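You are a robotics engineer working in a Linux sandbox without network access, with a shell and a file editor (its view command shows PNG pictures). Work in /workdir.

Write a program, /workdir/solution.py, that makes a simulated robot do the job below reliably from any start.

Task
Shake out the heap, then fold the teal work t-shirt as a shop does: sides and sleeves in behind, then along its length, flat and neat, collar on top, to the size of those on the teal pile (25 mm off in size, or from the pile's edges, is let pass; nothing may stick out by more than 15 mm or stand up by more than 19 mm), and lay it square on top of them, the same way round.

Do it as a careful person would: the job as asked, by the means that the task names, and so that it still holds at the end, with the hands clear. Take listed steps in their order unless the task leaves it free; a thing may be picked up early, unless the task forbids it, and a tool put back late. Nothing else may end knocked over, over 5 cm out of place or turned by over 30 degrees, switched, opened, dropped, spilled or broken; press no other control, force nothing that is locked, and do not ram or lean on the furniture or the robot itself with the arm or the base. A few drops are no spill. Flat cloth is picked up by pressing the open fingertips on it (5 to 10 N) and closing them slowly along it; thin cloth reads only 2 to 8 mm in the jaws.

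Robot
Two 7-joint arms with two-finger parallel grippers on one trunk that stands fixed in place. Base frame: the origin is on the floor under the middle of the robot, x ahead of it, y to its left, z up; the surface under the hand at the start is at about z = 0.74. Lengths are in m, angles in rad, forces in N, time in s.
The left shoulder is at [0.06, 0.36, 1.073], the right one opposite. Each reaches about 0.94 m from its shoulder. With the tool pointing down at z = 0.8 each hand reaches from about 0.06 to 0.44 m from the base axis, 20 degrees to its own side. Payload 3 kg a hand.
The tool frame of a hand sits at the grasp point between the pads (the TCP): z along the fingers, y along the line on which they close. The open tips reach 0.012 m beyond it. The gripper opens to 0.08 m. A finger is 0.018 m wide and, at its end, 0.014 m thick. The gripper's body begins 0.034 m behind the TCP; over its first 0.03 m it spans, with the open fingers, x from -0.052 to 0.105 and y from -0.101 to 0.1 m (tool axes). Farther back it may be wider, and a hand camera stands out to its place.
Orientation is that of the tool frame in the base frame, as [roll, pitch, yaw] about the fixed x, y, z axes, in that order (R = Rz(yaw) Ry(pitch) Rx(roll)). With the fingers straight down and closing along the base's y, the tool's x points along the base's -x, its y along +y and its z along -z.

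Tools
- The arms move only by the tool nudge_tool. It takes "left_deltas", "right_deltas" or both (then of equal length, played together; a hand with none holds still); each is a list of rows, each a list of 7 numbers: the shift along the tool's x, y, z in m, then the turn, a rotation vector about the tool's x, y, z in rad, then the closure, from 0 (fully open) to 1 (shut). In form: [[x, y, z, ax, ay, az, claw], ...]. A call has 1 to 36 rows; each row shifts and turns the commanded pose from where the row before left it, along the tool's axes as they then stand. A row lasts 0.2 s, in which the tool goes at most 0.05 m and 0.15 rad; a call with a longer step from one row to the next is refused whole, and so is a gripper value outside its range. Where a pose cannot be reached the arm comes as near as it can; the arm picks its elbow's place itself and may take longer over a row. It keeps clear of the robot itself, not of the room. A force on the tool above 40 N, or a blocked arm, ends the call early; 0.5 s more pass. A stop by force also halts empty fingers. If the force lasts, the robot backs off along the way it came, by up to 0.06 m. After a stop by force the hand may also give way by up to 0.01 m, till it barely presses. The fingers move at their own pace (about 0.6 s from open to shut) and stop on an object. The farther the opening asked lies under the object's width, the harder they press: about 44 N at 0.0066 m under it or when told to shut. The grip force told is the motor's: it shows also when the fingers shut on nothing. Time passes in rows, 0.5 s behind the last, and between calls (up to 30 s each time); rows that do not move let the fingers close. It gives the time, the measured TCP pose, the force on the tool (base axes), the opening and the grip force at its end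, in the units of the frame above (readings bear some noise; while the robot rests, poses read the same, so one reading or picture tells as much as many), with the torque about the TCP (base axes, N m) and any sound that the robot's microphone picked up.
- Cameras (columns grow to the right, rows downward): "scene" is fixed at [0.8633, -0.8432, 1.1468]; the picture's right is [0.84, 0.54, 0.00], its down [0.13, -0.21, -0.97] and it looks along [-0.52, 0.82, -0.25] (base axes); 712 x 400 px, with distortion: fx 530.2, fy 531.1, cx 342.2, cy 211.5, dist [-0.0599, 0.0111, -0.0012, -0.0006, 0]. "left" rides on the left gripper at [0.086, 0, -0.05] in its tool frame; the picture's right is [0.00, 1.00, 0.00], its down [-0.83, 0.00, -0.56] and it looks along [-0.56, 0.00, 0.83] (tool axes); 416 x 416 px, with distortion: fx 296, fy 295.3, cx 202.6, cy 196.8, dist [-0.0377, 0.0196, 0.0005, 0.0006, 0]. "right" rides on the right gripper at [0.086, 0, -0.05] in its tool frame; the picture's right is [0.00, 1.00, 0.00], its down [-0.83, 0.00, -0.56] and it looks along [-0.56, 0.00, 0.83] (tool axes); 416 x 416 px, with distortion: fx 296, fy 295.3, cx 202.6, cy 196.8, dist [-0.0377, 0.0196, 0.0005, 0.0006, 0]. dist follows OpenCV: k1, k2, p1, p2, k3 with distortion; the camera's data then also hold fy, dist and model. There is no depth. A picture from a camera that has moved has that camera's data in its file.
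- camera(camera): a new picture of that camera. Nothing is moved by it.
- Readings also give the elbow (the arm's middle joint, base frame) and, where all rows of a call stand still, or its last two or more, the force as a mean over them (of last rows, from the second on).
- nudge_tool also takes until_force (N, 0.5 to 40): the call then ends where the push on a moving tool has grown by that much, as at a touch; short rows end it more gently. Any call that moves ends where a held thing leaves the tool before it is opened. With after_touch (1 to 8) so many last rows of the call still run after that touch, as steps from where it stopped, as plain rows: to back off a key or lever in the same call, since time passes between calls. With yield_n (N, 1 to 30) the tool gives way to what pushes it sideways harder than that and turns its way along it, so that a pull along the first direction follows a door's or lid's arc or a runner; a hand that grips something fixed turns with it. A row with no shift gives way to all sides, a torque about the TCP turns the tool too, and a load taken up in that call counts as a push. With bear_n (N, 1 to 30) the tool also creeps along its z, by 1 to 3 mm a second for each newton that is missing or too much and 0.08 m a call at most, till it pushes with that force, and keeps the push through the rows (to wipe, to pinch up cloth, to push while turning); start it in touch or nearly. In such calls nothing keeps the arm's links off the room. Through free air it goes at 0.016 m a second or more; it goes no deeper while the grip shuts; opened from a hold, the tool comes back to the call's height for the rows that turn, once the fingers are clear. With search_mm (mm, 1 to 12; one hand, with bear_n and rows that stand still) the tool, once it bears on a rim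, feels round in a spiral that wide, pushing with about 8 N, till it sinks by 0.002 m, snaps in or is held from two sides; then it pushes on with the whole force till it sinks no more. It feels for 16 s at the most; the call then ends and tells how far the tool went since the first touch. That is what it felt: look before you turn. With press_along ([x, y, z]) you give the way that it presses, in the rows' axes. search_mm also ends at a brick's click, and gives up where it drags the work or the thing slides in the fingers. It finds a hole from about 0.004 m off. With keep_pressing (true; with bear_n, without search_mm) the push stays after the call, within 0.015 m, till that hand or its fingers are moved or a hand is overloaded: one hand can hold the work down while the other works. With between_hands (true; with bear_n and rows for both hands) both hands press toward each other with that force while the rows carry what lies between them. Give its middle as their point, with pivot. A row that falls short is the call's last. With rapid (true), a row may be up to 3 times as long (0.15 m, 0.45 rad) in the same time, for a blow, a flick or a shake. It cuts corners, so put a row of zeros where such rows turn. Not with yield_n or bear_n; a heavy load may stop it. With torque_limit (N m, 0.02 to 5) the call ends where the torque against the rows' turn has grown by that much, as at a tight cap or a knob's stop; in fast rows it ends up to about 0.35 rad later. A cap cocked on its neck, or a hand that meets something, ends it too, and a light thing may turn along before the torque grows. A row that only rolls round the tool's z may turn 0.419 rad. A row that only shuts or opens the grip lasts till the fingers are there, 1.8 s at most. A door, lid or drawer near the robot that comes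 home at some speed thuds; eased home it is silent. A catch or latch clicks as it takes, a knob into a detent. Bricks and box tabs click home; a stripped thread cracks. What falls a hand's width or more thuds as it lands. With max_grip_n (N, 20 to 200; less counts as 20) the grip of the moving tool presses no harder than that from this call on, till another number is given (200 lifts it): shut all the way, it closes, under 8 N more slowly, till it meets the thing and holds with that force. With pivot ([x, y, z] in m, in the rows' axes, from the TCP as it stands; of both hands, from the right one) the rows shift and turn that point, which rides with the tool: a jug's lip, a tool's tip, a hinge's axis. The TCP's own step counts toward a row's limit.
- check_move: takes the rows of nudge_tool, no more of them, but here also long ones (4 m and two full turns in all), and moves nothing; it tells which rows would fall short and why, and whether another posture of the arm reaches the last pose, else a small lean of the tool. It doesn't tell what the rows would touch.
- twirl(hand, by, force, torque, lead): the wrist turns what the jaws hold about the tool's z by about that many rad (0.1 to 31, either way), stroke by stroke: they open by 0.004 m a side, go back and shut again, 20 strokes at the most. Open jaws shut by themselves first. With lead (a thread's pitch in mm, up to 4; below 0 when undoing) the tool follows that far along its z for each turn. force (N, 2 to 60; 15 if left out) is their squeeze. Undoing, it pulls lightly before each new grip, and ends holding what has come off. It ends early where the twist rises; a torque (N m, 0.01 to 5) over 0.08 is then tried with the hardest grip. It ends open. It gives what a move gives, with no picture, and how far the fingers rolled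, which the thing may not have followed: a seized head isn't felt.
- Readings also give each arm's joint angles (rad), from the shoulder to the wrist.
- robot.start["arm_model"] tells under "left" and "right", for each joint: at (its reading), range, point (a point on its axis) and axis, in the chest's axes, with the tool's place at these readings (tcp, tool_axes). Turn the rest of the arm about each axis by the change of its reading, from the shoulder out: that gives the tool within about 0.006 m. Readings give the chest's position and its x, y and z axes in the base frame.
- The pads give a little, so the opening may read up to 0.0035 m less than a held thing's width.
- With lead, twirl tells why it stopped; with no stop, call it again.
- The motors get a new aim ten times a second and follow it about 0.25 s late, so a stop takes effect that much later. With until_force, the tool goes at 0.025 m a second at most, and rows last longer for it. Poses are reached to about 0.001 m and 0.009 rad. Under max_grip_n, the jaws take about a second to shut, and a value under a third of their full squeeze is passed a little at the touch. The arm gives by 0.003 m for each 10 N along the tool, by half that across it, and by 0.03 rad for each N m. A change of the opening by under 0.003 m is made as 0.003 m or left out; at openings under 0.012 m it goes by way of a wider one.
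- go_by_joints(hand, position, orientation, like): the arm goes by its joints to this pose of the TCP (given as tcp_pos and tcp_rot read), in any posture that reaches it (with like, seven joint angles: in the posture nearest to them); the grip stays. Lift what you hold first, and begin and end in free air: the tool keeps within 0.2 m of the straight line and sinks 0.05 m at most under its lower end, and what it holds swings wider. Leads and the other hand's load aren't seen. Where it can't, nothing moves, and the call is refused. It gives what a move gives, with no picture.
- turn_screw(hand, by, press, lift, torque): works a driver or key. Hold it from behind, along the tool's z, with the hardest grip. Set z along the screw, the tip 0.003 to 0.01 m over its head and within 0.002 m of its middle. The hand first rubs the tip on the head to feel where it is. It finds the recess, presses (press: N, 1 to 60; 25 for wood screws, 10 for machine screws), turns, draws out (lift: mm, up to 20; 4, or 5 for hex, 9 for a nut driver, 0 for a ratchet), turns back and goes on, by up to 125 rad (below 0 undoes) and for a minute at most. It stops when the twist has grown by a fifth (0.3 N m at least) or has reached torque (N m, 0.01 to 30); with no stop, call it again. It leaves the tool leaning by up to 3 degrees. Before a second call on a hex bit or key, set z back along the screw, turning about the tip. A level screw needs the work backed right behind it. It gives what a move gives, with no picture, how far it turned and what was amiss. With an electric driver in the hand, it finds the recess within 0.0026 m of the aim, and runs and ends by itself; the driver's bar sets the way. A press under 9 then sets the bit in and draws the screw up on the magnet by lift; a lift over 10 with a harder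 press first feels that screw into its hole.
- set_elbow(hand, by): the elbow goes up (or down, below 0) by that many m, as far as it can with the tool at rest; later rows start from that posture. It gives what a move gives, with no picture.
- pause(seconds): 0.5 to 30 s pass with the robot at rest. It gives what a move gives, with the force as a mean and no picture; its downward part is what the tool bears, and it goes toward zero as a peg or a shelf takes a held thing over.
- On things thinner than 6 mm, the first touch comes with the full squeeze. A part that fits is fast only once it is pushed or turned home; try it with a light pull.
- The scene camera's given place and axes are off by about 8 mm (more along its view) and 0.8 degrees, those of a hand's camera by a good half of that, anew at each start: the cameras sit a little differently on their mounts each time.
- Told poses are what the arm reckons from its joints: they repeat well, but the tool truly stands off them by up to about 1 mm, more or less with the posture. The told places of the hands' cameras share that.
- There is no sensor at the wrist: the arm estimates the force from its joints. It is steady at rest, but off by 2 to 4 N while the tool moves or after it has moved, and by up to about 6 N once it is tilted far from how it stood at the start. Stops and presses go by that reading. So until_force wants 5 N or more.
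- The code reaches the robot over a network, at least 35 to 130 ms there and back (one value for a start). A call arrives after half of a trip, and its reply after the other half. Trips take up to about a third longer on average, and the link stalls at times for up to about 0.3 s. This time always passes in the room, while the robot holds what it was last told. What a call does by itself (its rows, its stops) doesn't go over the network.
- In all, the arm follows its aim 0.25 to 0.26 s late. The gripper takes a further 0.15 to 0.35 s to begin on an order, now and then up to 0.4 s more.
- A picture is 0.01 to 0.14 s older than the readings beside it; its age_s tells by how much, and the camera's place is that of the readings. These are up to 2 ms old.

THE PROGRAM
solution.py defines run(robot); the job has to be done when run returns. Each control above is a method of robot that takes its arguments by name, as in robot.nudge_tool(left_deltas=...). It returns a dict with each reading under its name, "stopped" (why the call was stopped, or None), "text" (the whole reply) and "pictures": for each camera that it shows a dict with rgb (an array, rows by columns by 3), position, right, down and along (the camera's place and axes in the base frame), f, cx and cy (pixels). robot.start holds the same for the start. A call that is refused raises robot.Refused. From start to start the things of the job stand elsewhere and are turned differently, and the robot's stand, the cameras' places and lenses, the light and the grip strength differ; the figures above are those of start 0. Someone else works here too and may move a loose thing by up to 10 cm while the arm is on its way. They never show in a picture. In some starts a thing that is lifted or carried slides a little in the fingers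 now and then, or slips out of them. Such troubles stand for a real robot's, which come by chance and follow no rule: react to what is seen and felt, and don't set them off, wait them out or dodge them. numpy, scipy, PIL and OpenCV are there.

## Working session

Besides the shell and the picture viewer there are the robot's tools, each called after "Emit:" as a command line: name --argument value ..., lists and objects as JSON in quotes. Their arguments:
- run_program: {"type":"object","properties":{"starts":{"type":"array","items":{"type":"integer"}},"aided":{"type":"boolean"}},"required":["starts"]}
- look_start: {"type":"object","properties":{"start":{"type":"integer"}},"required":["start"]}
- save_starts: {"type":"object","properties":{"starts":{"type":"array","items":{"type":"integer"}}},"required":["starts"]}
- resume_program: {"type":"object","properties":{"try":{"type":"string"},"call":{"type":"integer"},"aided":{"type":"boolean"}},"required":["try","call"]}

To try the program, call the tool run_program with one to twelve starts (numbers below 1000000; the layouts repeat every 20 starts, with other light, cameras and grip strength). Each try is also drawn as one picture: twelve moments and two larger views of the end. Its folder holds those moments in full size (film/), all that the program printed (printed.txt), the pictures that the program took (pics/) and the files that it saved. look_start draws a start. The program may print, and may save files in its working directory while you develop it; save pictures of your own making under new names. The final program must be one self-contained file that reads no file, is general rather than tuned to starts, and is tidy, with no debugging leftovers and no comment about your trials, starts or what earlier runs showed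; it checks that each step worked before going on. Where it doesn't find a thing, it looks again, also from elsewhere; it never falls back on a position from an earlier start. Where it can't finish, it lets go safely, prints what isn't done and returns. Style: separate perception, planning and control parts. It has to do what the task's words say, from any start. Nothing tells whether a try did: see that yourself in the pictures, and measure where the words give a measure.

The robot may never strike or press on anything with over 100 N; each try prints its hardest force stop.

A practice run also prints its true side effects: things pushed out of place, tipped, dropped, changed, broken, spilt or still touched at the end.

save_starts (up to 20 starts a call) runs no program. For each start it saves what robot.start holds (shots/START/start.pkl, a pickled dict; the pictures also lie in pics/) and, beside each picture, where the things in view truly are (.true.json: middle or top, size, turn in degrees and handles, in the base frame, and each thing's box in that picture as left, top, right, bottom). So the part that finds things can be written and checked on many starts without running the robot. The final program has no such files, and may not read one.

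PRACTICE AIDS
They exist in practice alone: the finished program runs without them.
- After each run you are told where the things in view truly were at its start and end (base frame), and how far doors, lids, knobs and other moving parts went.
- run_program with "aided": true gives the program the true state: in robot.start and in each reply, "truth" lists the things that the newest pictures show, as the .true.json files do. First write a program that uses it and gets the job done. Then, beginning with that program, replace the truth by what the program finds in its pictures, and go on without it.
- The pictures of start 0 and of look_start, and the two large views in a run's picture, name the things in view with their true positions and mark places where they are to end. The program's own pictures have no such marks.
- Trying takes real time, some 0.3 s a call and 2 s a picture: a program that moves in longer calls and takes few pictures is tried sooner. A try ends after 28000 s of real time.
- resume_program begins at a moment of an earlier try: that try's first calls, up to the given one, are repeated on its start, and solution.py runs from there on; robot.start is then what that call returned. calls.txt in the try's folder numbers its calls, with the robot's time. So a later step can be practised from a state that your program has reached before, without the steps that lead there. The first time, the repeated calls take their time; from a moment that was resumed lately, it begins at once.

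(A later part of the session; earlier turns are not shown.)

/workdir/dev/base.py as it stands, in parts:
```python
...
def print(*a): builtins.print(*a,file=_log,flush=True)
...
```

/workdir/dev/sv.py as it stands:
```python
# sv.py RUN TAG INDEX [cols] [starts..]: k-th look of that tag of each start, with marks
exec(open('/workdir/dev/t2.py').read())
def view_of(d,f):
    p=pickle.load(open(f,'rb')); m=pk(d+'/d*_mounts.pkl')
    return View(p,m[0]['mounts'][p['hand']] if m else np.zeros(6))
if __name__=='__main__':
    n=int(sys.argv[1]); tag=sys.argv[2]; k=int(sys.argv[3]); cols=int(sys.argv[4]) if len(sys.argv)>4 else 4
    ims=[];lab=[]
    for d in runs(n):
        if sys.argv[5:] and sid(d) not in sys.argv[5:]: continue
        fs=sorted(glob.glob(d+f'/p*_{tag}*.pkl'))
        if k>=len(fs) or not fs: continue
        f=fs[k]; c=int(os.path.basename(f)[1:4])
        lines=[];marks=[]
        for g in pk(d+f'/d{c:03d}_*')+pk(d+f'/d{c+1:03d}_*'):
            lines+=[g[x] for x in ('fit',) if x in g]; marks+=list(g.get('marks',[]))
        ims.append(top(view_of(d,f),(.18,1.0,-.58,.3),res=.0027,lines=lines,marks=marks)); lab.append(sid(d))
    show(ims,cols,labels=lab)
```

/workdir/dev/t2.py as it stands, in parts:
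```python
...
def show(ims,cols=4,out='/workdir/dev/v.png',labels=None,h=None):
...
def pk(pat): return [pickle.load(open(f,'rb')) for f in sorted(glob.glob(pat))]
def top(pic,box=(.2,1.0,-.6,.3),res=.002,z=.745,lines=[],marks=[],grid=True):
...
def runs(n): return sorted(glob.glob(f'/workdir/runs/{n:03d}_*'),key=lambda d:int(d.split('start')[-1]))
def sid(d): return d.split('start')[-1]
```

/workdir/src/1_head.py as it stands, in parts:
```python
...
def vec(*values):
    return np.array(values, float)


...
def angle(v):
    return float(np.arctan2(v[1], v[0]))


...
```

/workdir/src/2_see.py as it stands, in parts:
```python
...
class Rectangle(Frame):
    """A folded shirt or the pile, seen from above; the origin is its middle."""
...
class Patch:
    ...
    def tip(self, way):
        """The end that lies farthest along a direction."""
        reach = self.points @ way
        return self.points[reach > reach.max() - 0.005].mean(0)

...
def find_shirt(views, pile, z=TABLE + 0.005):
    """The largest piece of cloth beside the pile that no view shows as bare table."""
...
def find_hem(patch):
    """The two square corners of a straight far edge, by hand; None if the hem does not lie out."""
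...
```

Emit:
resume_program --try "021_start11" --call 98 --aided true

```text
start 11: the program ran to its end; ended at 318 s after 40 calls; force stops 0; side effects: none; picture: runs/029_start11/film.png
truly, at the start (base frame, m): teal work t-shirt middle [0.519, -0.235, 0.781], its own corners (two of the hem, then the upper outer ends) [[0.424, -0.248, 0.749], [0.527, -0.213, 0.741], [0.433, -0.342, 0.748], [0.444, -0.171, 0.741]], the middle of its top edge [0.625, -0.269, 0.744], 12% lying open; folded teal t-shirt middle [0.489, -0.74, 0.778], turned -83.0 degrees; folded teal t-shirt middle [0.494, -0.74, 0.758], turned -86.0 degrees; laundry board middle [0.49, -0.745, 0.744], turned -84.0 degrees
truly, at the end (base frame, m): teal work t-shirt middle [0.468, -0.735, 0.802], its own corners (two of the hem, then the upper outer ends) [[0.55, -0.596, 0.818], [0.579, -0.799, 0.793], [0.586, -0.764, 0.801], [0.566, -0.712, 0.791]], the middle of its top edge [0.657, -0.719, 0.79], 29% lying open; folded teal t-shirt middle [0.484, -0.728, 0.778], turned -83.0 degrees
```

```bash
cd /workdir; cat runs/029_start11/log.txt | tail -n +36 | cut -c1-200;  python3 - <<'E'
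exec(open('/workdir/dev/t2.py').read())
ims=[];lab=[]
for f in sorted(glob.glob('runs/029_start11/p*lay_on*')+glob.glob('runs/029_start11/p*inspect_right*')+glob.glob('runs/029_start11/p*push_board_scene*')[1:]):
    p=pk(f)[0]; ims.append(np.asarray(p['rgb'])[:, :600]); lab.append(f[5:])
show(ims,2,labels=lab,h=560)
E
```

```text
  * shirt [ 0.491 -0.436] 0.192 0.078
  * packet -0.307 {left: 0.128, right: -0.117} 0.370
#17 pinch<lay_on_pile t=271.7 real=52  
    l p=[0.531 0.01  0.765] F=[1.7, 0.3, 5.3] w=0.0496 q=[0.2, 0.7, 0.5, 2.1, 1.6, 0.1, -2.4] 
    r p=[ 0.58  -0.191  0.765] F=[1.3, -1.0, 0.3] w=0.0498 q=[0.0, 0.6, 0.2, 2.2, -0.3, 0.4, -1.3]
#18 press<pinch t=272.7 real=63  
    l p=[0.531 0.01  0.764] F=[1.4, 0.8, 7.4] w=0.0496 q=[0.2, 0.7, 0.5, 2.1, 1.6, 0.1, -2.3] 
    r p=[ 0.58  -0.191  0.76 ] F=[2.0, -0.9, 5.3] w=0.0499 q=[0.0, 0.6, 0.2, 2.2, -0.3, 0.4, -1.3]
#19 pinch<lay_on_pile t=274.3 real=83  
    l p=[0.531 0.009 0.765] F=[0.5, 1.1, 10.7] w=0.0066 q=[0.2, 0.7, 0.5, 2.1, 1.6, 0.1, -2.4] 
    r p=[ 0.58  -0.191  0.76 ] F=[2.0, -1.4, 7.7] w=0.0072 q=[0.0, 0.6, 0.2, 2.2, -0.3, 0.4, -1.3]
#20 carry<lay_on_pile t=280.1 real=165  
    l p=[ 0.68  -0.294  1.193] F=[1.7, 2.0, 1.4] w=0.0053 q=[0.7, 0.9, 0.4, 0.7, -0.6, 0.7, -0.5] 
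    r p=[ 0.723 -0.5    1.194] F=[0.9, 0.7, -1.0] w=0.0067 q=[-0.2, 0.1, -0.0, 1.9, 0.5, 0.6, -2.3]
#21 camera scene {'own_corners': [[0.681, -0.281, 0.865], [0.72, -0.469, 0.899], [0.734, -0.451, 0.925], [0.693, -0.377, 0.929]], 'neck': [0.757, -0.389, 0.836], 'top_z': 1.202, 'lies_open': 0.08}
#22 carry<lay_on_pile t=285.2 real=232  
    l p=[ 0.317 -0.361  0.822] F=[3.4, 1.0, 4.9] w=0.0046 q=[1.0, 0.9, 0.2, 1.7, -0.4, -0.0, 0.1] 
    r p=[ 0.353 -0.569  0.824] F=[4.9, 0.1, 0.7] w=0.0067 q=[-0.3, 0.1, -0.3, 2.8, 0.0, 0.2, -2.4]
#23 let_go<lay_on_pile t=287.7 real=257  
    l p=[ 0.314 -0.361  0.921] F=[0.7, 0.7, 2.2] w=0.0501 q=[0.9, 0.7, 0.3, 1.7, -0.3, 0.1, 0.1] 
    r p=[ 0.352 -0.571  0.923] F=[0.2, -1.6, 0.1] w=0.0504 q=[-0.4, -0.3, -0.2, 2.8, -0.1, 0.6, -2.3]
#24 inspect<stack t=291.5 real=261  
    l p=[0.401 0.1   1.199] F=[0.1, -0.1, 1.7] w=0.0501 q=[0.2, -0.4, 0.4, 2.2, 0.2, 1.4, -0.2] 
    r p=[ 0.451 -0.444  1.22 ] F=[0.2, -0.1, 0.1] w=0.08 q=[-0.5, -0.3, 0.4, 1.9, -0.1, 1.8, -0.4]
    TRUE {'name': 'folded teal t-shirt', 'centre': [0.496, -0.434, 0.778], 'size': [0.286, 0.372, 0.02], 'yaw': -78.0, 'tilt': 0, 'foot_top_z': [0.769, 0.788]}
#25 camera right {'own_corners': [[0.55, -0.296, 0.819], [0.595, -0.496, 0.793], [0.6, -0.461, 0.802], [0.576, -0.411, 0.791]], 'neck': [0.667, -0.41, 0.79], 'top_z': 0.831, 'lies_open': 0.29}
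  * pile [ 0.495 -0.436] 11.000
#26 camera scene {'own_corners': [[0.55, -0.296, 0.819], [0.595, -0.496, 0.793], [0.6, -0.461, 0.802], [0.576, -0.411, 0.791]], 'neck': [0.667, -0.41, 0.79], 'top_z': 0.831, 'lies_open': 0.29}
  * push [ 0.495 -0.436] 11.000 [ 0.485 -0.737] 6.242 [-102.243, -83.758]
#27 push_board<stack t=295.9 real=268  
    r p=[ 0.561 -0.237  0.759] F=[-1.0, 1.8, 3.1] w=0.08 q=[-0.0, 0.8, 0.5, 2.0, -1.3, 1.3, -0.4]
#28 press<touch_down t=297.7 real=270  
    r p=[ 0.561 -0.242  0.755] F=[-1.8, 0.3, 3.3] w=0.08 q=[-0.1, 0.8, 0.5, 2.0, -1.3, 1.3, -0.4]
#29 press<touch_down t=299.5 real=272  
    r p=[ 0.563 -0.242  0.755] F=[-2.9, 2.6, 5.8] w=0.08 q=[-0.1, 0.8, 0.5, 2.0, -1.3, 1.3, -0.4]
#30 push_board<stack t=300.2 real=273  
    r p=[ 0.559 -0.239  0.756] F=[-1.6, 0.2, 2.9] w=0.08 q=[-0.0, 0.8, 0.5, 2.0, -1.3, 1.3, -0.4]
#31 push_board<stack t=305.6 real=291  
    r p=[ 0.631 -0.43   0.756] F=[-2.4, -0.8, 2.0] w=0.08 q=[-0.2, 0.8, 0.4, 1.8, -1.2, 1.3, -0.5]
    TRUE {'name': 'folded teal t-shirt', 'centre': [0.494, -0.578, 0.778], 'size': [0.286, 0.372, 0.02], 'yaw': -101.0, 'tilt': 0, 'foot_top_z': [0.769, 0.788]}
    TRUE {'name': 'laundry board', 'centre': [0.493, -0.584, 0.744], 'size': [0.31, 0.37, 0.009], 'yaw': -103.0, 'tilt': 0, 'foot_top_z': [0.74, 0.749]}
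    TRUE {'name': 'folded teal t-shirt', 'centre': [0.496, -0.585, 0.758], 'size': [0.286, 0.372, 0.02], 'yaw': -104.0, 'tilt': 0, 'foot_top_z': [0.745, 0.771]}
#32 camera right {'own_corners': [[0.598, -0.474, 0.819], [0.56, -0.675, 0.793], [0.578, -0.645, 0.802], [0.576, -0.589, 0.791]], 'neck': [0.66, -0.625, 0.79], 'top_z': 0.831, 'lies_open': 0.29}
#33 push_board<stack t=307.5 real=294  
    r p=[ 0.463 -0.393  0.758] F=[-2.5, -1.3, 0.7] w=0.08 q=[-0.3, 0.6, 0.5, 2.3, -1.2, 1.2, -0.2]
#34 push_board<stack t=312.1 real=333  
    r p=[ 0.396 -0.563  0.756] F=[-2.3, -3.0, 1.3] w=0.08 q=[-0.6, 0.4, 0.2, 2.6, -1.9, 0.9, -0.2]
    TRUE {'name': 'folded teal t-shirt', 'centre': [0.484, -0.728, 0.778], 'size': [0.286, 0.372, 0.02], 'yaw': -83.0, 'tilt': 0, 'foot_top_z': [0.769, 0.788]}
    TRUE {'name': 'folded teal t-shirt', 'centre': [0.489, -0.728, 0.758], 'size': [0.286, 0.372, 0.02], 'yaw': -85.0, 'tilt': 0, 'foot_top_z': [0.745, 0.771]}
    TRUE {'name': 'laundry board', 'centre': [0.485, -0.734, 0.744], 'size': [0.31, 0.37, 0.009], 'yaw': -84.0, 'tilt': 0, 'foot_top_z': [0.74, 0.749]}
#35 camera right {'own_corners': [[0.55, -0.596, 0.818], [0.579, -0.799, 0.793], [0.586, -0.764, 0.801], [0.566, -0.712, 0.791]], 'neck': [0.657, -0.719, 0.79], 'top_z': 0.831, 'lies_open': 0.29}
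#36 camera scene {'own_corners': [[0.55, -0.596, 0.818], [0.579, -0.799, 0.793], [0.586, -0.764, 0.801], [0.566, -0.712, 0.791]], 'neck': [0.657, -0.719, 0.79], 'top_z': 0.831, 'lies_open': 0.29}
#37 push_board<stack t=314.1 real=337  
    r p=[ 0.396 -0.552  0.999] F=[-3.9, 0.5, 2.0] w=0.08 q=[-0.5, -0.5, 0.2, 2.9, -1.2, 0.8, -1.1]
#38 inspect<stack t=317.3 real=340  
    l p=[0.4   0.101 1.201] F=[0.1, -0.2, -0.3] w=0.0501 q=[0.2, -0.5, 0.4, 2.2, 0.2, 1.4, -0.2] 
    r p=[ 0.443 -0.74   1.222] F=[1.0, 0.8, 1.2] w=0.08 q=[-0.6, 0.1, -0.1, 1.5, -0.3, 1.8, -0.8]
    TRUE {'name': 'folded teal t-shirt', 'centre': [0.484, -0.728, 0.778], 'size': [0.286, 0.372, 0.02], 'yaw': -83.0, 'tilt': 0, 'foot_top_z': [0.769, 0.788]}
#39 camera right {'own_corners': [[0.55, -0.596, 0.818], [0.579, -0.799, 0.793], [0.586, -0.764, 0.801], [0.566, -0.712, 0.791]], 'neck': [0.657, -0.719, 0.79], 'top_z': 0.831, 'lies_open': 0.29}
  * pile [ 0.481 -0.729] 8.242
#40 camera scene {'own_corners': [[0.55, -0.596, 0.818], [0.579, -0.799, 0.793], [0.586, -0.764, 0.801], [0.566, -0.712, 0.791]], 'neck': [0.657, -0.719, 0.79], 'top_z': 0.831, 'lies_open': 0.29}
```

View /workdir/dev/v.png

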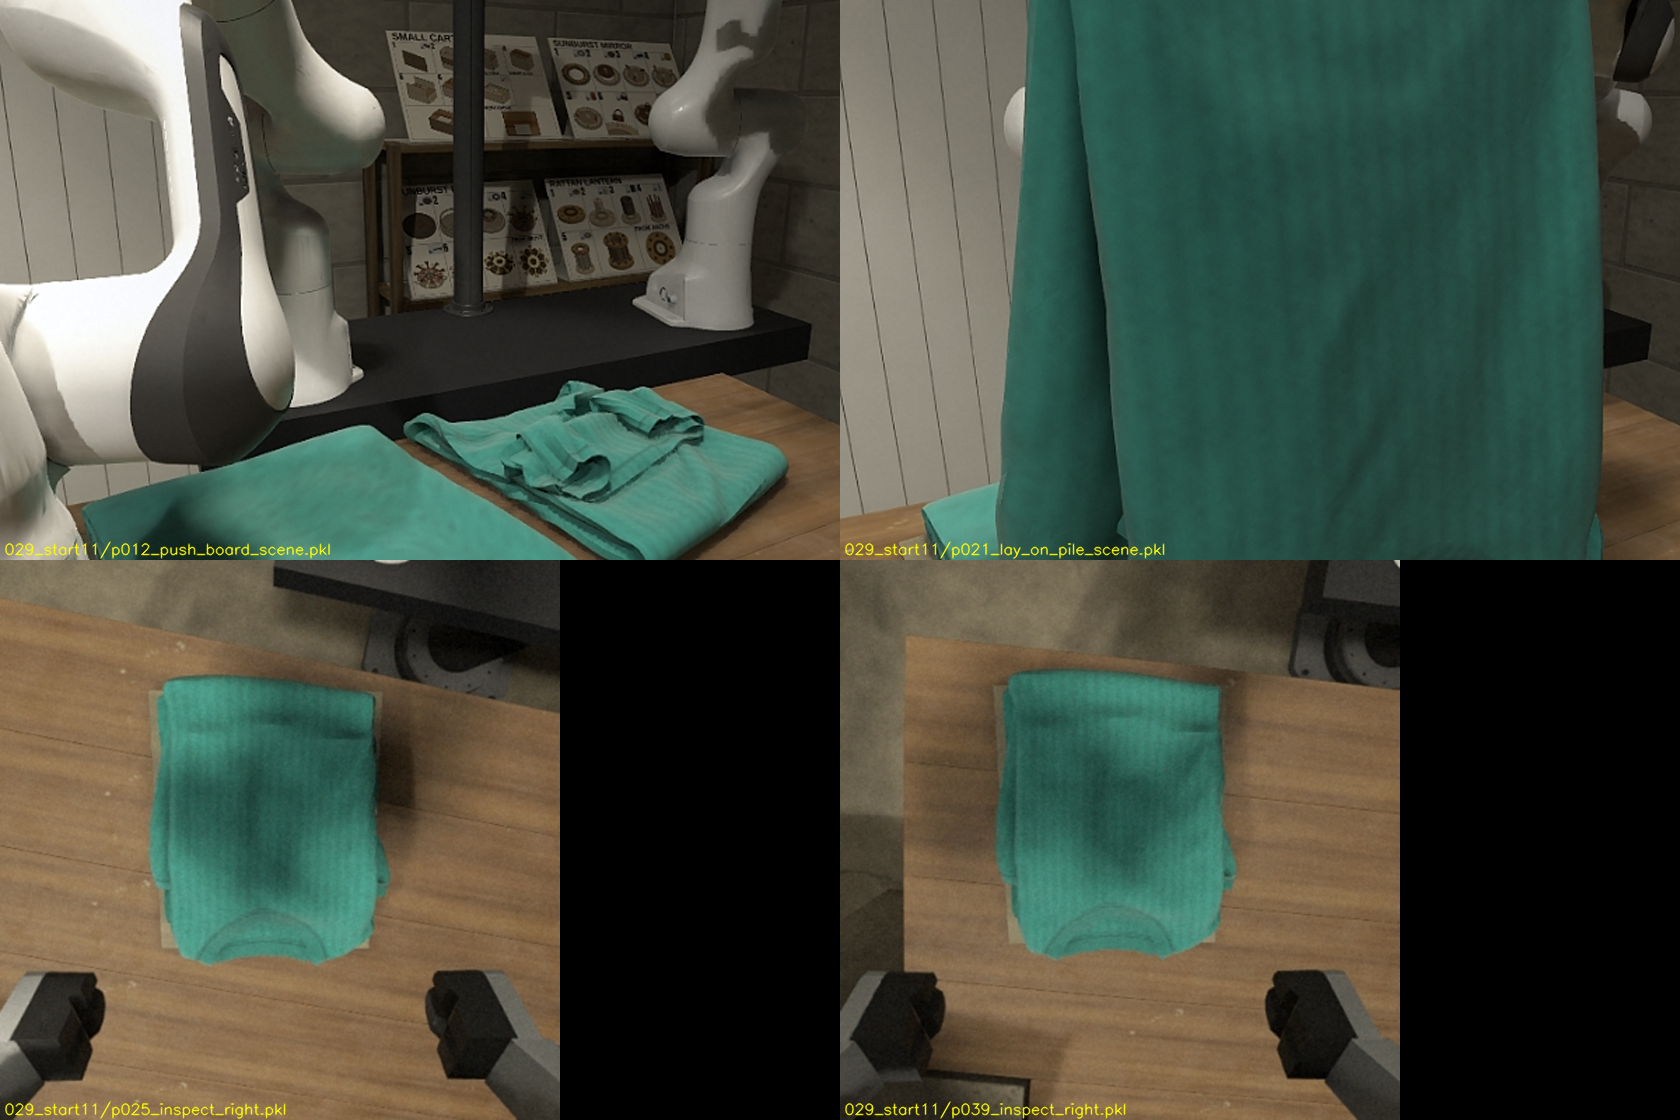

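```bash
cd /workdir; for d in runs/012_*; do echo "== $d $(cat $d/printed.txt | head -2)"; grep "\* \(length\|apart\|body\|SHORT\)" $d/log.txt | tr '\n' ' ' | cut -c1-260; echo; grep "camera" $d/log.txt | grep own_c | tail -1 | cut -c1-220; done; ls runs/012_start11/*.pkl | tr '\n' ' '
```

```text
== runs/012_start0 
  * length right 0.686   * length left 0.726   * SHORT left 0.067 [ 0.618  0.231  1.317 -0.003  0.031 -0.009  1.   ]   * SHORT right 0.069 [ 0.62  -0.469  1.32   0.004  0.002  0.005  1.   ]   * apart 0.553   * SHORT left 0.006 [ 0.35   0.132  0.84   0.     0. 

#66 camera left {'own_corners': [[0.834, 0.174, 0.744], [0.906, -0.252, 0.742], [0.343, -0.37, 0.742], [0.282, 0.187, 0.753]], 'neck': [0.246, -0.174, 0.709], 'top_z': 0.769, 'lies_open': 0.9}
== runs/012_start1 Not done: the right hand holds no cloth
  * length right 0.694 

#33 camera right {'own_corners': [[0.309, 0.197, 0.833], [0.595, -0.029, 0.746], [0.32, -0.428, 0.765], [0.752, 0.016, 0.741]], 'neck': [0.609, -0.326, 0.742], 'top_z': 0.85, 'lies_open': 0.57}
== runs/012_start11 
  * length right 0.762   * SHORT left 0.008 [ 0.619  0.232  1.316  0.003  0.035 -0.006  1.   ]   * SHORT right 0.009 [ 0.621 -0.474  1.319 -0.002  0.     0.002  1.   ]   * apart 0.677   * SHORT left 0.046 [ 0.401  0.153  1.418 -2.969  0.002 -0.     1.   ]   * 

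#57 camera left {'own_corners': [[0.829, 0.192, 0.74], [0.92, -0.254, 0.742], [0.349, -0.371, 0.741], [0.29, 0.184, 0.758]], 'neck': [0.245, -0.176, 0.711], 'top_z': 0.764, 'lies_open': 0.91}
== runs/012_start14 
  * length right 0.682   * length left 0.706   * SHORT left 0.006 [ 0.62   0.165  1.32   0.     0.033 -0.011  1.   ]   * SHORT left 0.006 [ 0.615  0.233  1.315  0.003  0.042 -0.005  1.   ]   * SHORT right 0.007 [ 0.62  -0.478  1.32  -0.004 -0.004  0.006  1.   

#66 camera left {'own_corners': [[0.823, 0.185, 0.742], [0.916, -0.263, 0.742], [0.439, -0.421, 0.744], [0.25, 0.109, 0.734]], 'neck': [0.245, -0.18, 0.705], 'top_z': 0.785, 'lies_open': 0.91}
== runs/012_start18 
  * length right 0.698   * SHORT left 0.054 [ 0.62   0.236  1.32  -0.004  0.032 -0.014  1.   ]   * SHORT right 0.054 [ 0.623 -0.474  1.317  0.004 -0.007 -0.     1.   ]   * apart 0.590   * SHORT left 0.025 [ 0.396  0.174  1.416 -2.969  0.003  0.007  1.   ]   * 

#58 camera left {'own_corners': [[0.491, 0.213, 0.73], [0.811, 0.192, 0.686], [0.908, -0.291, 0.749], [0.24, -0.215, 0.71]], 'neck': [0.555, -0.39, 0.742], 'top_z': 0.774, 'lies_open': 0.88}
== runs/012_start2 
  * SHORT right 0.009 [ 0.52  -0.14   1.6    0.446  1.26   0.602  1.   ]   * length right 0.670   * SHORT left 0.006 [ 0.52  -0.14   1.6   -0.827  0.945 -1.028  1.   ]   * length left 0.726   * SHORT left 0.006 [ 0.62   0.165  1.32   0.     0.033 -0.011  1.   

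#66 camera left {'own_corners': [[0.828, 0.185, 0.755], [0.911, -0.259, 0.745], [0.34, -0.356, 0.741], [0.269, 0.163, 0.765]], 'neck': [0.245, -0.186, 0.709], 'top_z': 0.776, 'lies_open': 0.9}
== runs/012_start3 
  * SHORT right 0.008 [ 0.52  -0.14   1.6    0.446  1.26   0.602  1.   ]   * length right 0.686   * length left 0.690   * SHORT right 0.007 [ 0.78  -0.435  1.24   0.     0.278 -0.029  1.   ]   * apart 0.694   * SHORT left 0.037 [ 0.406  0.143  1.417 -2.966 -0.

#66 camera left {'own_corners': [[0.816, 0.188, 0.742], [0.914, -0.266, 0.742], [0.413, -0.397, 0.741], [0.249, 0.109, 0.735]], 'neck': [0.243, -0.183, 0.706], 'top_z': 0.771, 'lies_open': 0.88}
== runs/012_start4 Not done: the left hand did not get to its place
  * SHORT right 0.007 [ 0.52  -0.14   1.6    0.446  1.26   0.602  1.   ]   * length right 0.670   * SHORT left 0.006 [ 0.52  -0.14   1.6   -0.827  0.945 -1.028  1.   ]   * length left 0.642   * length right 0.754   * SHORT left 0.006 [ 0.78   0.227  1.24   0. 

#73 camera right {'own_corners': [[0.751, 0.231, 0.605], [0.531, -0.016, 0.753], [0.886, -0.41, 0.747], [0.577, 0.099, 0.746]], 'neck': [0.715, -0.248, 0.742], 'top_z': 0.772, 'lies_open': 0.42}
== runs/012_start5 
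  * length right 0.690   * SHORT left 0.031 [ 0.621  0.233  1.316 -0.004  0.03  -0.008  1.   ]   * SHORT right 0.031 [ 0.621 -0.474  1.319  0.002 -0.     0.002  1.   ]   * apart 0.633   * SHORT left 0.041 [ 0.403  0.146  1.415 -2.969 -0.001  0.008  1.   ]   * 

#58 camera left {'own_corners': [[0.826, 0.182, 0.742], [0.91, -0.254, 0.742], [0.445, -0.391, 0.741], [0.281, 0.119, 0.741]], 'neck': [0.246, -0.168, 0.705], 'top_z': 0.773, 'lies_open': 0.9}
== runs/012_start6 
  * length right 0.702   * SHORT left 0.010 [ 0.618  0.235  1.316  0.004  0.036 -0.008  1.   ]   * SHORT right 0.009 [ 0.621 -0.475  1.32   0.001  0.002  0.006  1.   ]   * apart 0.679   * SHORT left 0.037 [ 0.406  0.145  1.418 -2.969 -0.003  0.001  1.   ]   * 

#57 camera left {'own_corners': [[0.822, 0.188, 0.742], [0.909, -0.243, 0.741], [0.363, -0.37, 0.753], [0.26, 0.121, 0.746]], 'neck': [0.248, -0.201, 0.719], 'top_z': 0.777, 'lies_open': 0.85}
== runs/012_start7 
  * length right 0.706   * SHORT left 0.007 [ 0.78   0.203  1.24   0.     0.307 -0.067  1.   ]   * SHORT left 0.018 [ 0.622  0.235  1.316 -0.002  0.028 -0.011  1.   ]   * SHORT right 0.018 [ 0.619 -0.473  1.321 -0.003  0.     0.002  1.   ]   * apart 0.661   * 

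#58 camera left {'own_corners': [[0.816, 0.197, 0.731], [0.914, -0.247, 0.743], [0.417, -0.386, 0.741], [0.259, 0.119, 0.74]], 'neck': [0.251, -0.193, 0.711], 'top_z': 0.769, 'lies_open': 0.89}
== runs/012_start8 
  * length right 0.682   * length left 0.694   * apart 0.696   * SHORT left 0.041 [ 0.413  0.088  1.417 -2.964  0.065  0.013  1.   ]   * SHORT right 0.042 [ 0.484 -0.302  1.417  3.317 -0.009 -0.003  1.   ]   * apart 0.302 

#67 camera left {'own_corners': [[0.225, -0.119, 0.642], [0.35, -0.195, 0.746], [0.903, -0.126, 0.751], [0.389, 0.12, 0.761]], 'neck': [0.742, 0.155, 0.753], 'top_z': 0.781, 'lies_open': 0.65}
runs/012_start11/d012_01_mounts.pkl runs/012_start11/d015_02_shirt.pkl runs/012_start11/d015_03_tip.pkl runs/012_start11/d022_04_shirt.pkl runs/012_start11/d022_05_tip.pkl runs/012_start11/d032_06_shirt.pkl runs/012_start11/d032_07_tip.pkl runs/012_start11/d043_08_shirt.pkl runs/012_start11/d043_09_hem.pkl runs/012_start11/d055_10_shirt.pkl runs/012_start11/p002_calibrate_left.pkl runs/012_start11/p003_calibrate_right.pkl runs/012_start11/p005_calibrate_left.pkl runs/012_start11/p006_calibrate_right.pkl runs/012_start11/p008_calibrate_left.pkl runs/012_start11/p009_calibrate_right.pkl runs/012_start11/p011_calibrate_left.pkl runs/012_start11/p012_calibrate_right.pkl runs/012_start11/p014_survey_left.pkl runs/012_start11/p015_survey_right.pkl runs/012_start11/p020_hang_left.pkl runs/012_start11/p022_take_lowest_left.pkl runs/012_start11/p027_diagonal_to_sleeves_left.pkl runs/012_start11/p028_diagonal_to_sleeves_right.pkl runs/012_start11/p032_diagonal_to_sleeves_left.pkl runs/012_start11/p042_survey_left.pkl runs/012_start11/p043_survey_right.pkl runs/012_start11/p054_survey_left.pkl runs/012_start11/p055_survey_right.pkl runs/012_start11/p057_run_left.pkl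 
```

```bash
cd /workdir; python3 - <<'E'
exec(open('/workdir/dev/sv.py').read().split("if __name__")[0])
ims=[];lab=[]
for d in runs(12):
    fs=sorted(glob.glob(d+'/p*_survey_left.pkl'))
    ims.append(top(view_of(d,fs[-1]),(.18,1.0,-.58,.3),res=.0022)); lab.append(sid(d)+' '+fs[-1][-20:])
show(ims,4,labels=lab)
E
```

```text
(no output)
```

View /workdir/dev/v.png

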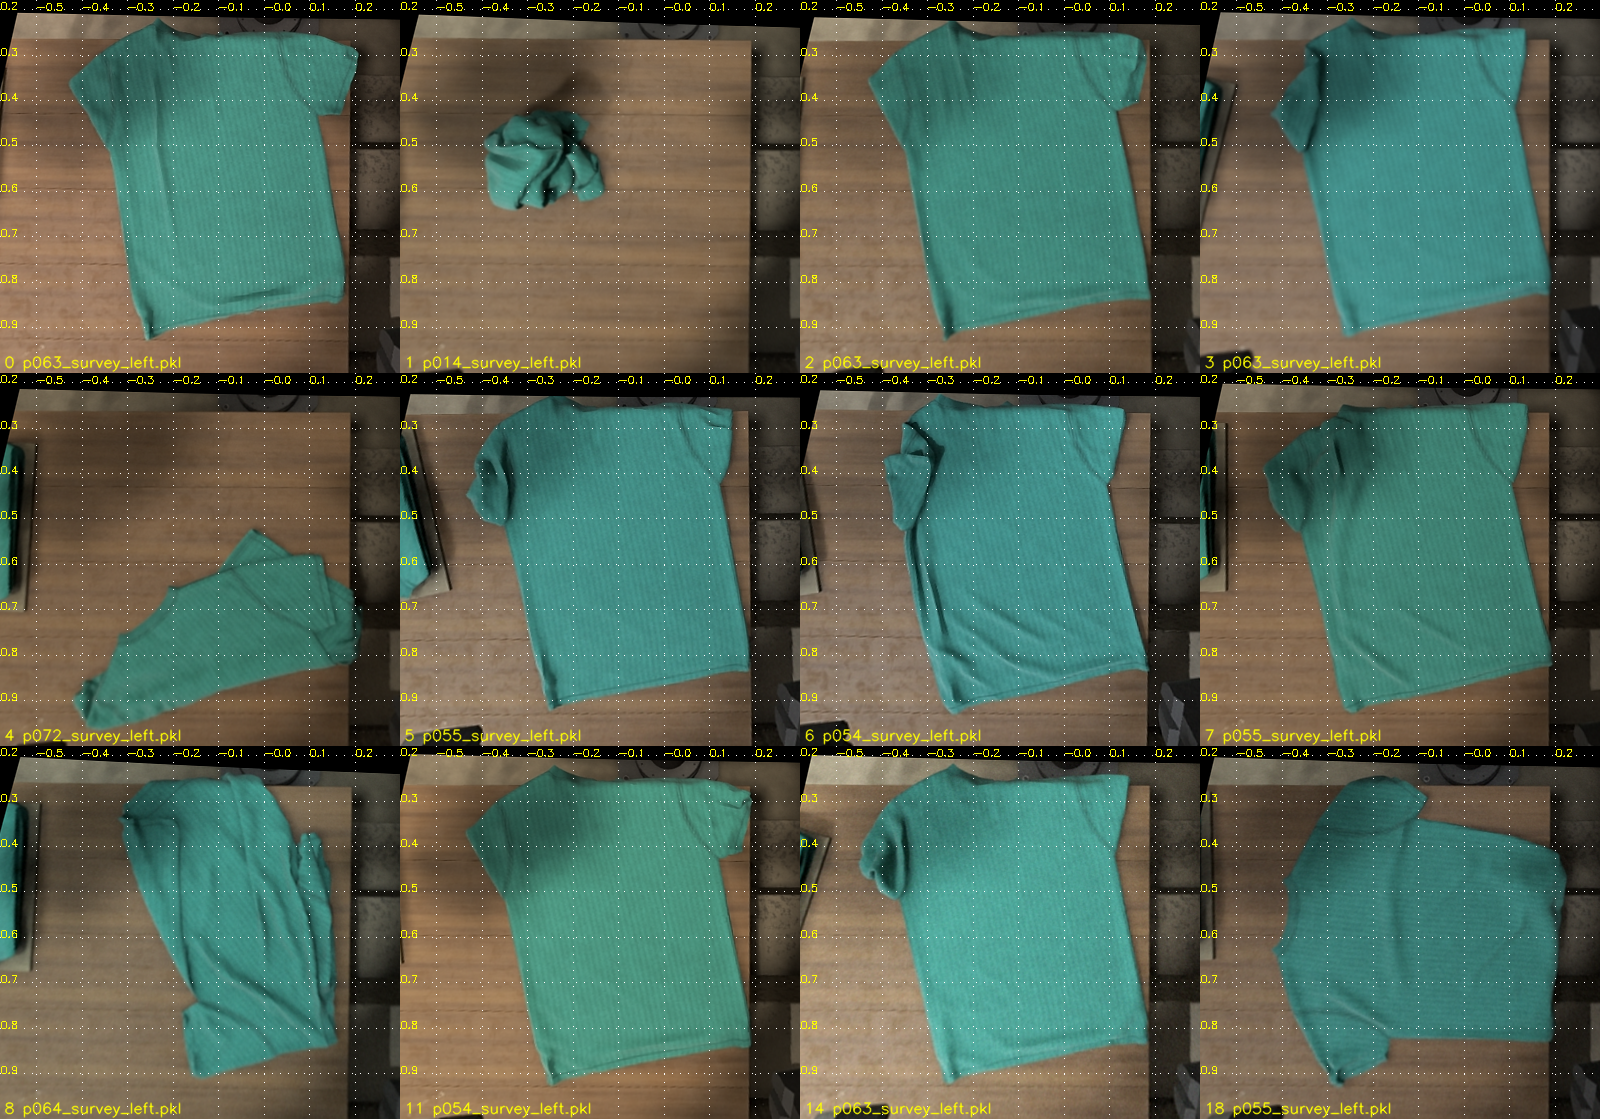

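```bash
cd /workdir; python3 - <<'E'
exec(open('/workdir/dev/sv.py').read().split("if __name__")[0])
ims=[];lab=[]
for d in runs(12):
    fs=sorted(glob.glob(d+'/p*_run_left.pkl'))
    if fs and sid(d) not in ('8','18'): ims.append(np.asarray(pk(fs[-1])[0]['rgb'])); lab.append(sid(d))
for d in runs(12):
    fs=sorted(glob.glob(d+'/p*_survey_left.pkl'))
    if sid(d) not in ('1','4','8','18'): ims.append(top(view_of(d,fs[-2]),(.18,1.0,-.58,.3),res=.0021)); lab.append(sid(d)+' '+fs[-2][-20:])
show(ims,4,labels=lab)
E
```

```text
(no output)
```

View /workdir/dev/v.png

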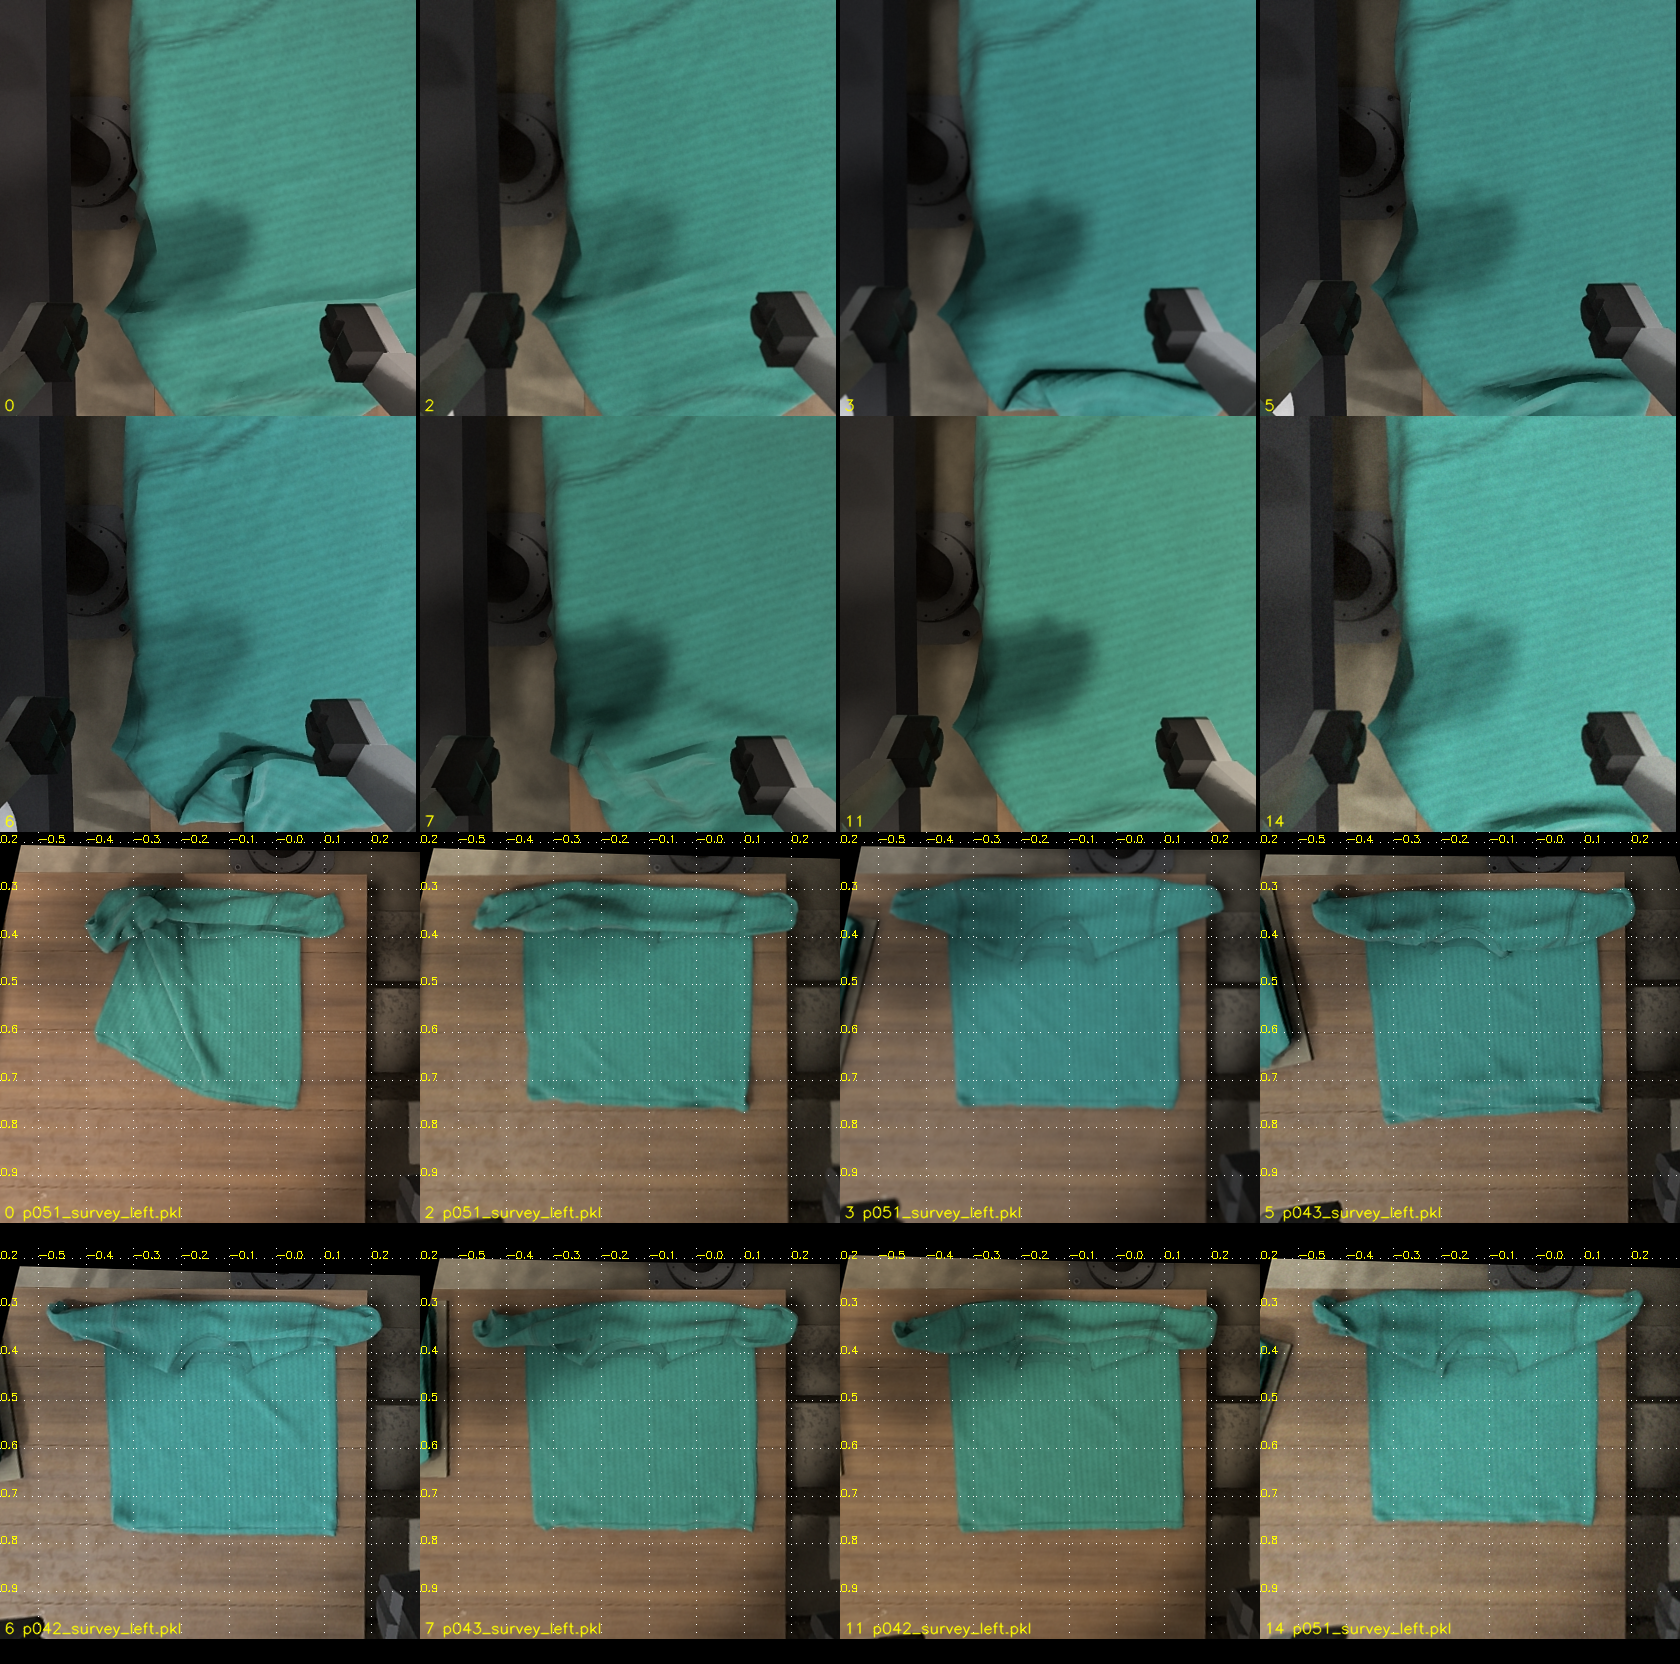

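```bash
cd /workdir; python3 - <<'E'
exec(open('/workdir/dev/sv.py').read().split("if __name__")[0])
ims=[];lab=[]
for d in runs(12):
    fs=sorted(glob.glob(d+'/p*_diagonal_to_sleeves_*.pkl'))
    f=fs[2] if len(fs)>2 else fs[-1]
    p=pk(f)[0]; t=[t for t in p['truth'] if 'work' in t['name']][0]
    c=np.array(t['own_corners'])
    im=top(view_of(d,f),(.18,1.05,-.65,.35),res=.0025,marks=c[2:],lines=[c[:2]])
    ims.append(im); lab.append(sid(d)+' '+p['hand'])
    v=view_of(d,f); pile=pk(d+'/d*shirt.pkl')[0]['pile']; 
    P=Rectangle(pile.mean(0),angle(pile[2]-pile[1]),.355,.282)
    s=find_shirt([v],P); print(sid(d),p['hand'],'far',s.tip(vec(1,0)),'area',round(s.area,3),find_hem(s), c[:,:2].tolist())
show(ims,4,labels=lab)
for d in runs(12):
    fs=sorted(glob.glob(d+'/p*_survey_left.pkl'))
    pile=pk(d+'/d*shirt.pkl')[0]['pile']; P=Rectangle(pile.mean(0),angle(pile[2]-pile[1]),.355,.282)
    for f in fs[1:]:
        g=f.replace('left','right'); n=int(os.path.basename(f)[1:4]); g=g.replace('p%03d'%n,'p%03d'%(n+1))
        def dbg(tag,*a,**k): print('    ',tag,np.round(a,3),end='')
        s=find_shirt([view_of(d,f),view_of(d,g)],P); print(sid(d),n,end=''); print(' ->',find_hem(s))
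E
```

```text
0 left far [ 0.643 -0.108] area 0.119 None [[0.373, 0.231], [0.45, -0.125], [0.393, -0.479], [0.644, -0.124]]
1 right far [0.755 0.012] area 0.199 None [[0.309, 0.197], [0.595, -0.029], [0.32, -0.428], [0.752, 0.016]]
2 left far [ 0.731 -0.01 ] area 0.172 None [[0.386, 0.23], [0.553, -0.036], [0.366, -0.445], [0.728, -0.013]]
3 left far [0.767 0.017] area 0.211 None [[0.357, 0.258], [0.558, -0.003], [0.368, -0.429], [0.759, 0.036]]
4 right far [0.559 0.011] area 0.096 None [[0.361, 0.218], [0.55, 0.006], [0.342, -0.484], [0.407, 0.117]]
5 left far [0.767 0.017] area 0.21 None [[0.301, 0.21], [0.602, -0.028], [0.335, -0.429], [0.764, 0.023]]
6 left far [0.749 0.028] area 0.202 None [[0.347, 0.216], [0.558, -0.012], [0.344, -0.436], [0.744, 0.048]]
7 left far [0.745 0.017] area 0.176 None [[0.418, 0.252], [0.552, 0.002], [0.336, -0.443], [0.741, 0.022]]
8 right far [ 0.729 -0.002] area 0.208 {'left': array([0.729, 0.097]), 'right': array([ 0.709, -0.343])} [[0.728, 0.088], [0.713, -0.345], [0.356, -0.436], [0.375, 0.187]]
11 left far [ 0.745 -0.01 ] area 0.197 None [[0.352, 0.24], [0.563, -0.026], [0.338, -0.463], [0.739, 0.018]]
14 left far [0.763 0.027] area 0.215 None [[0.369, 0.251], [0.551, -0.013], [0.367, -0.437], [0.76, 0.037]]
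18 right far [0.749 0.046] area 0.2 None [[0.305, 0.202], [0.617, -0.042], [0.344, -0.457], [0.75, 0.038]]
0 51     hem? [0.426 1.124 0.041 0.   ] -> None
0 63     hem? [0.422 0.966 0.006 0.   ] -> {'left': array([0.835, 0.165]), 'right': array([ 0.915, -0.249])}
2 51     hem? [0.449 1.031 0.01  0.   ] -> {'left': array([0.76 , 0.103]), 'right': array([ 0.731, -0.345])}
2 63     hem? [0.449 0.97  0.004 0.   ] -> {'left': array([0.831, 0.185]), 'right': array([ 0.914, -0.256])}
3 51     hem? [0.442 1.027 0.009 0.   ] -> {'left': array([0.753, 0.117]), 'right': array([ 0.745, -0.325])}
3 63     hem? [0.454 1.002 0.008 0.   ] -> {'left': array([0.821, 0.185]), 'right': array([ 0.91, -0.26])}
4 60     hem? [0.67  0.878 0.176 0.   ] -> None
4 72     hem? [0.587 0.966 0.021 0.   ] -> None
5 43     hem? [0.446 0.996 0.006 0.   ] -> {'left': array([0.763, 0.131]), 'right': array([ 0.782, -0.314])}
5 55     hem? [0.437 1.005 0.007 0.   ] -> {'left': array([0.828, 0.182]), 'right': array([ 0.91 , -0.248])}
6 42     hem? [0.44  1.046 0.013 0.   ] -> {'left': array([0.779, 0.119]), 'right': array([ 0.76, -0.32])}
6 54     hem? [0.435 0.998 0.014 0.   ] -> {'left': array([0.83 , 0.184]), 'right': array([ 0.913, -0.243])}
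7 43     hem? [0.443 1.03  0.011 0.   ] -> {'left': array([0.767, 0.115]), 'right': array([ 0.755, -0.328])}
7 55     hem? [0.45  1.032 0.012 0.   ] -> {'left': array([0.818, 0.19 ]), 'right': array([ 0.912, -0.25 ])}
8 52     hem? [0.328 1.086 0.025 0.007] -> None
8 64     hem? [0.315 1.017 0.013 0.   ] -> None
11 42     hem? [0.455 1.04  0.009 0.   ] -> {'left': array([0.761, 0.133]), 'right': array([ 0.765, -0.321])}
11 54     hem? [0.442 0.984 0.006 0.   ] -> {'left': array([0.836, 0.187]), 'right': array([ 0.916, -0.249])}
14 51     hem? [0.445 1.02  0.009 0.   ] -> {'left': array([0.755, 0.113]), 'right': array([ 0.741, -0.332])}
14 63     hem? [0.447 0.986 0.008 0.   ] -> {'left': array([0.828, 0.18 ]), 'right': array([ 0.911, -0.259])}
18 43     hem? [0.502 0.801 0.007 0.001] -> None
18 55     hem? [0.479 0.814 0.007 0.001] -> None
```

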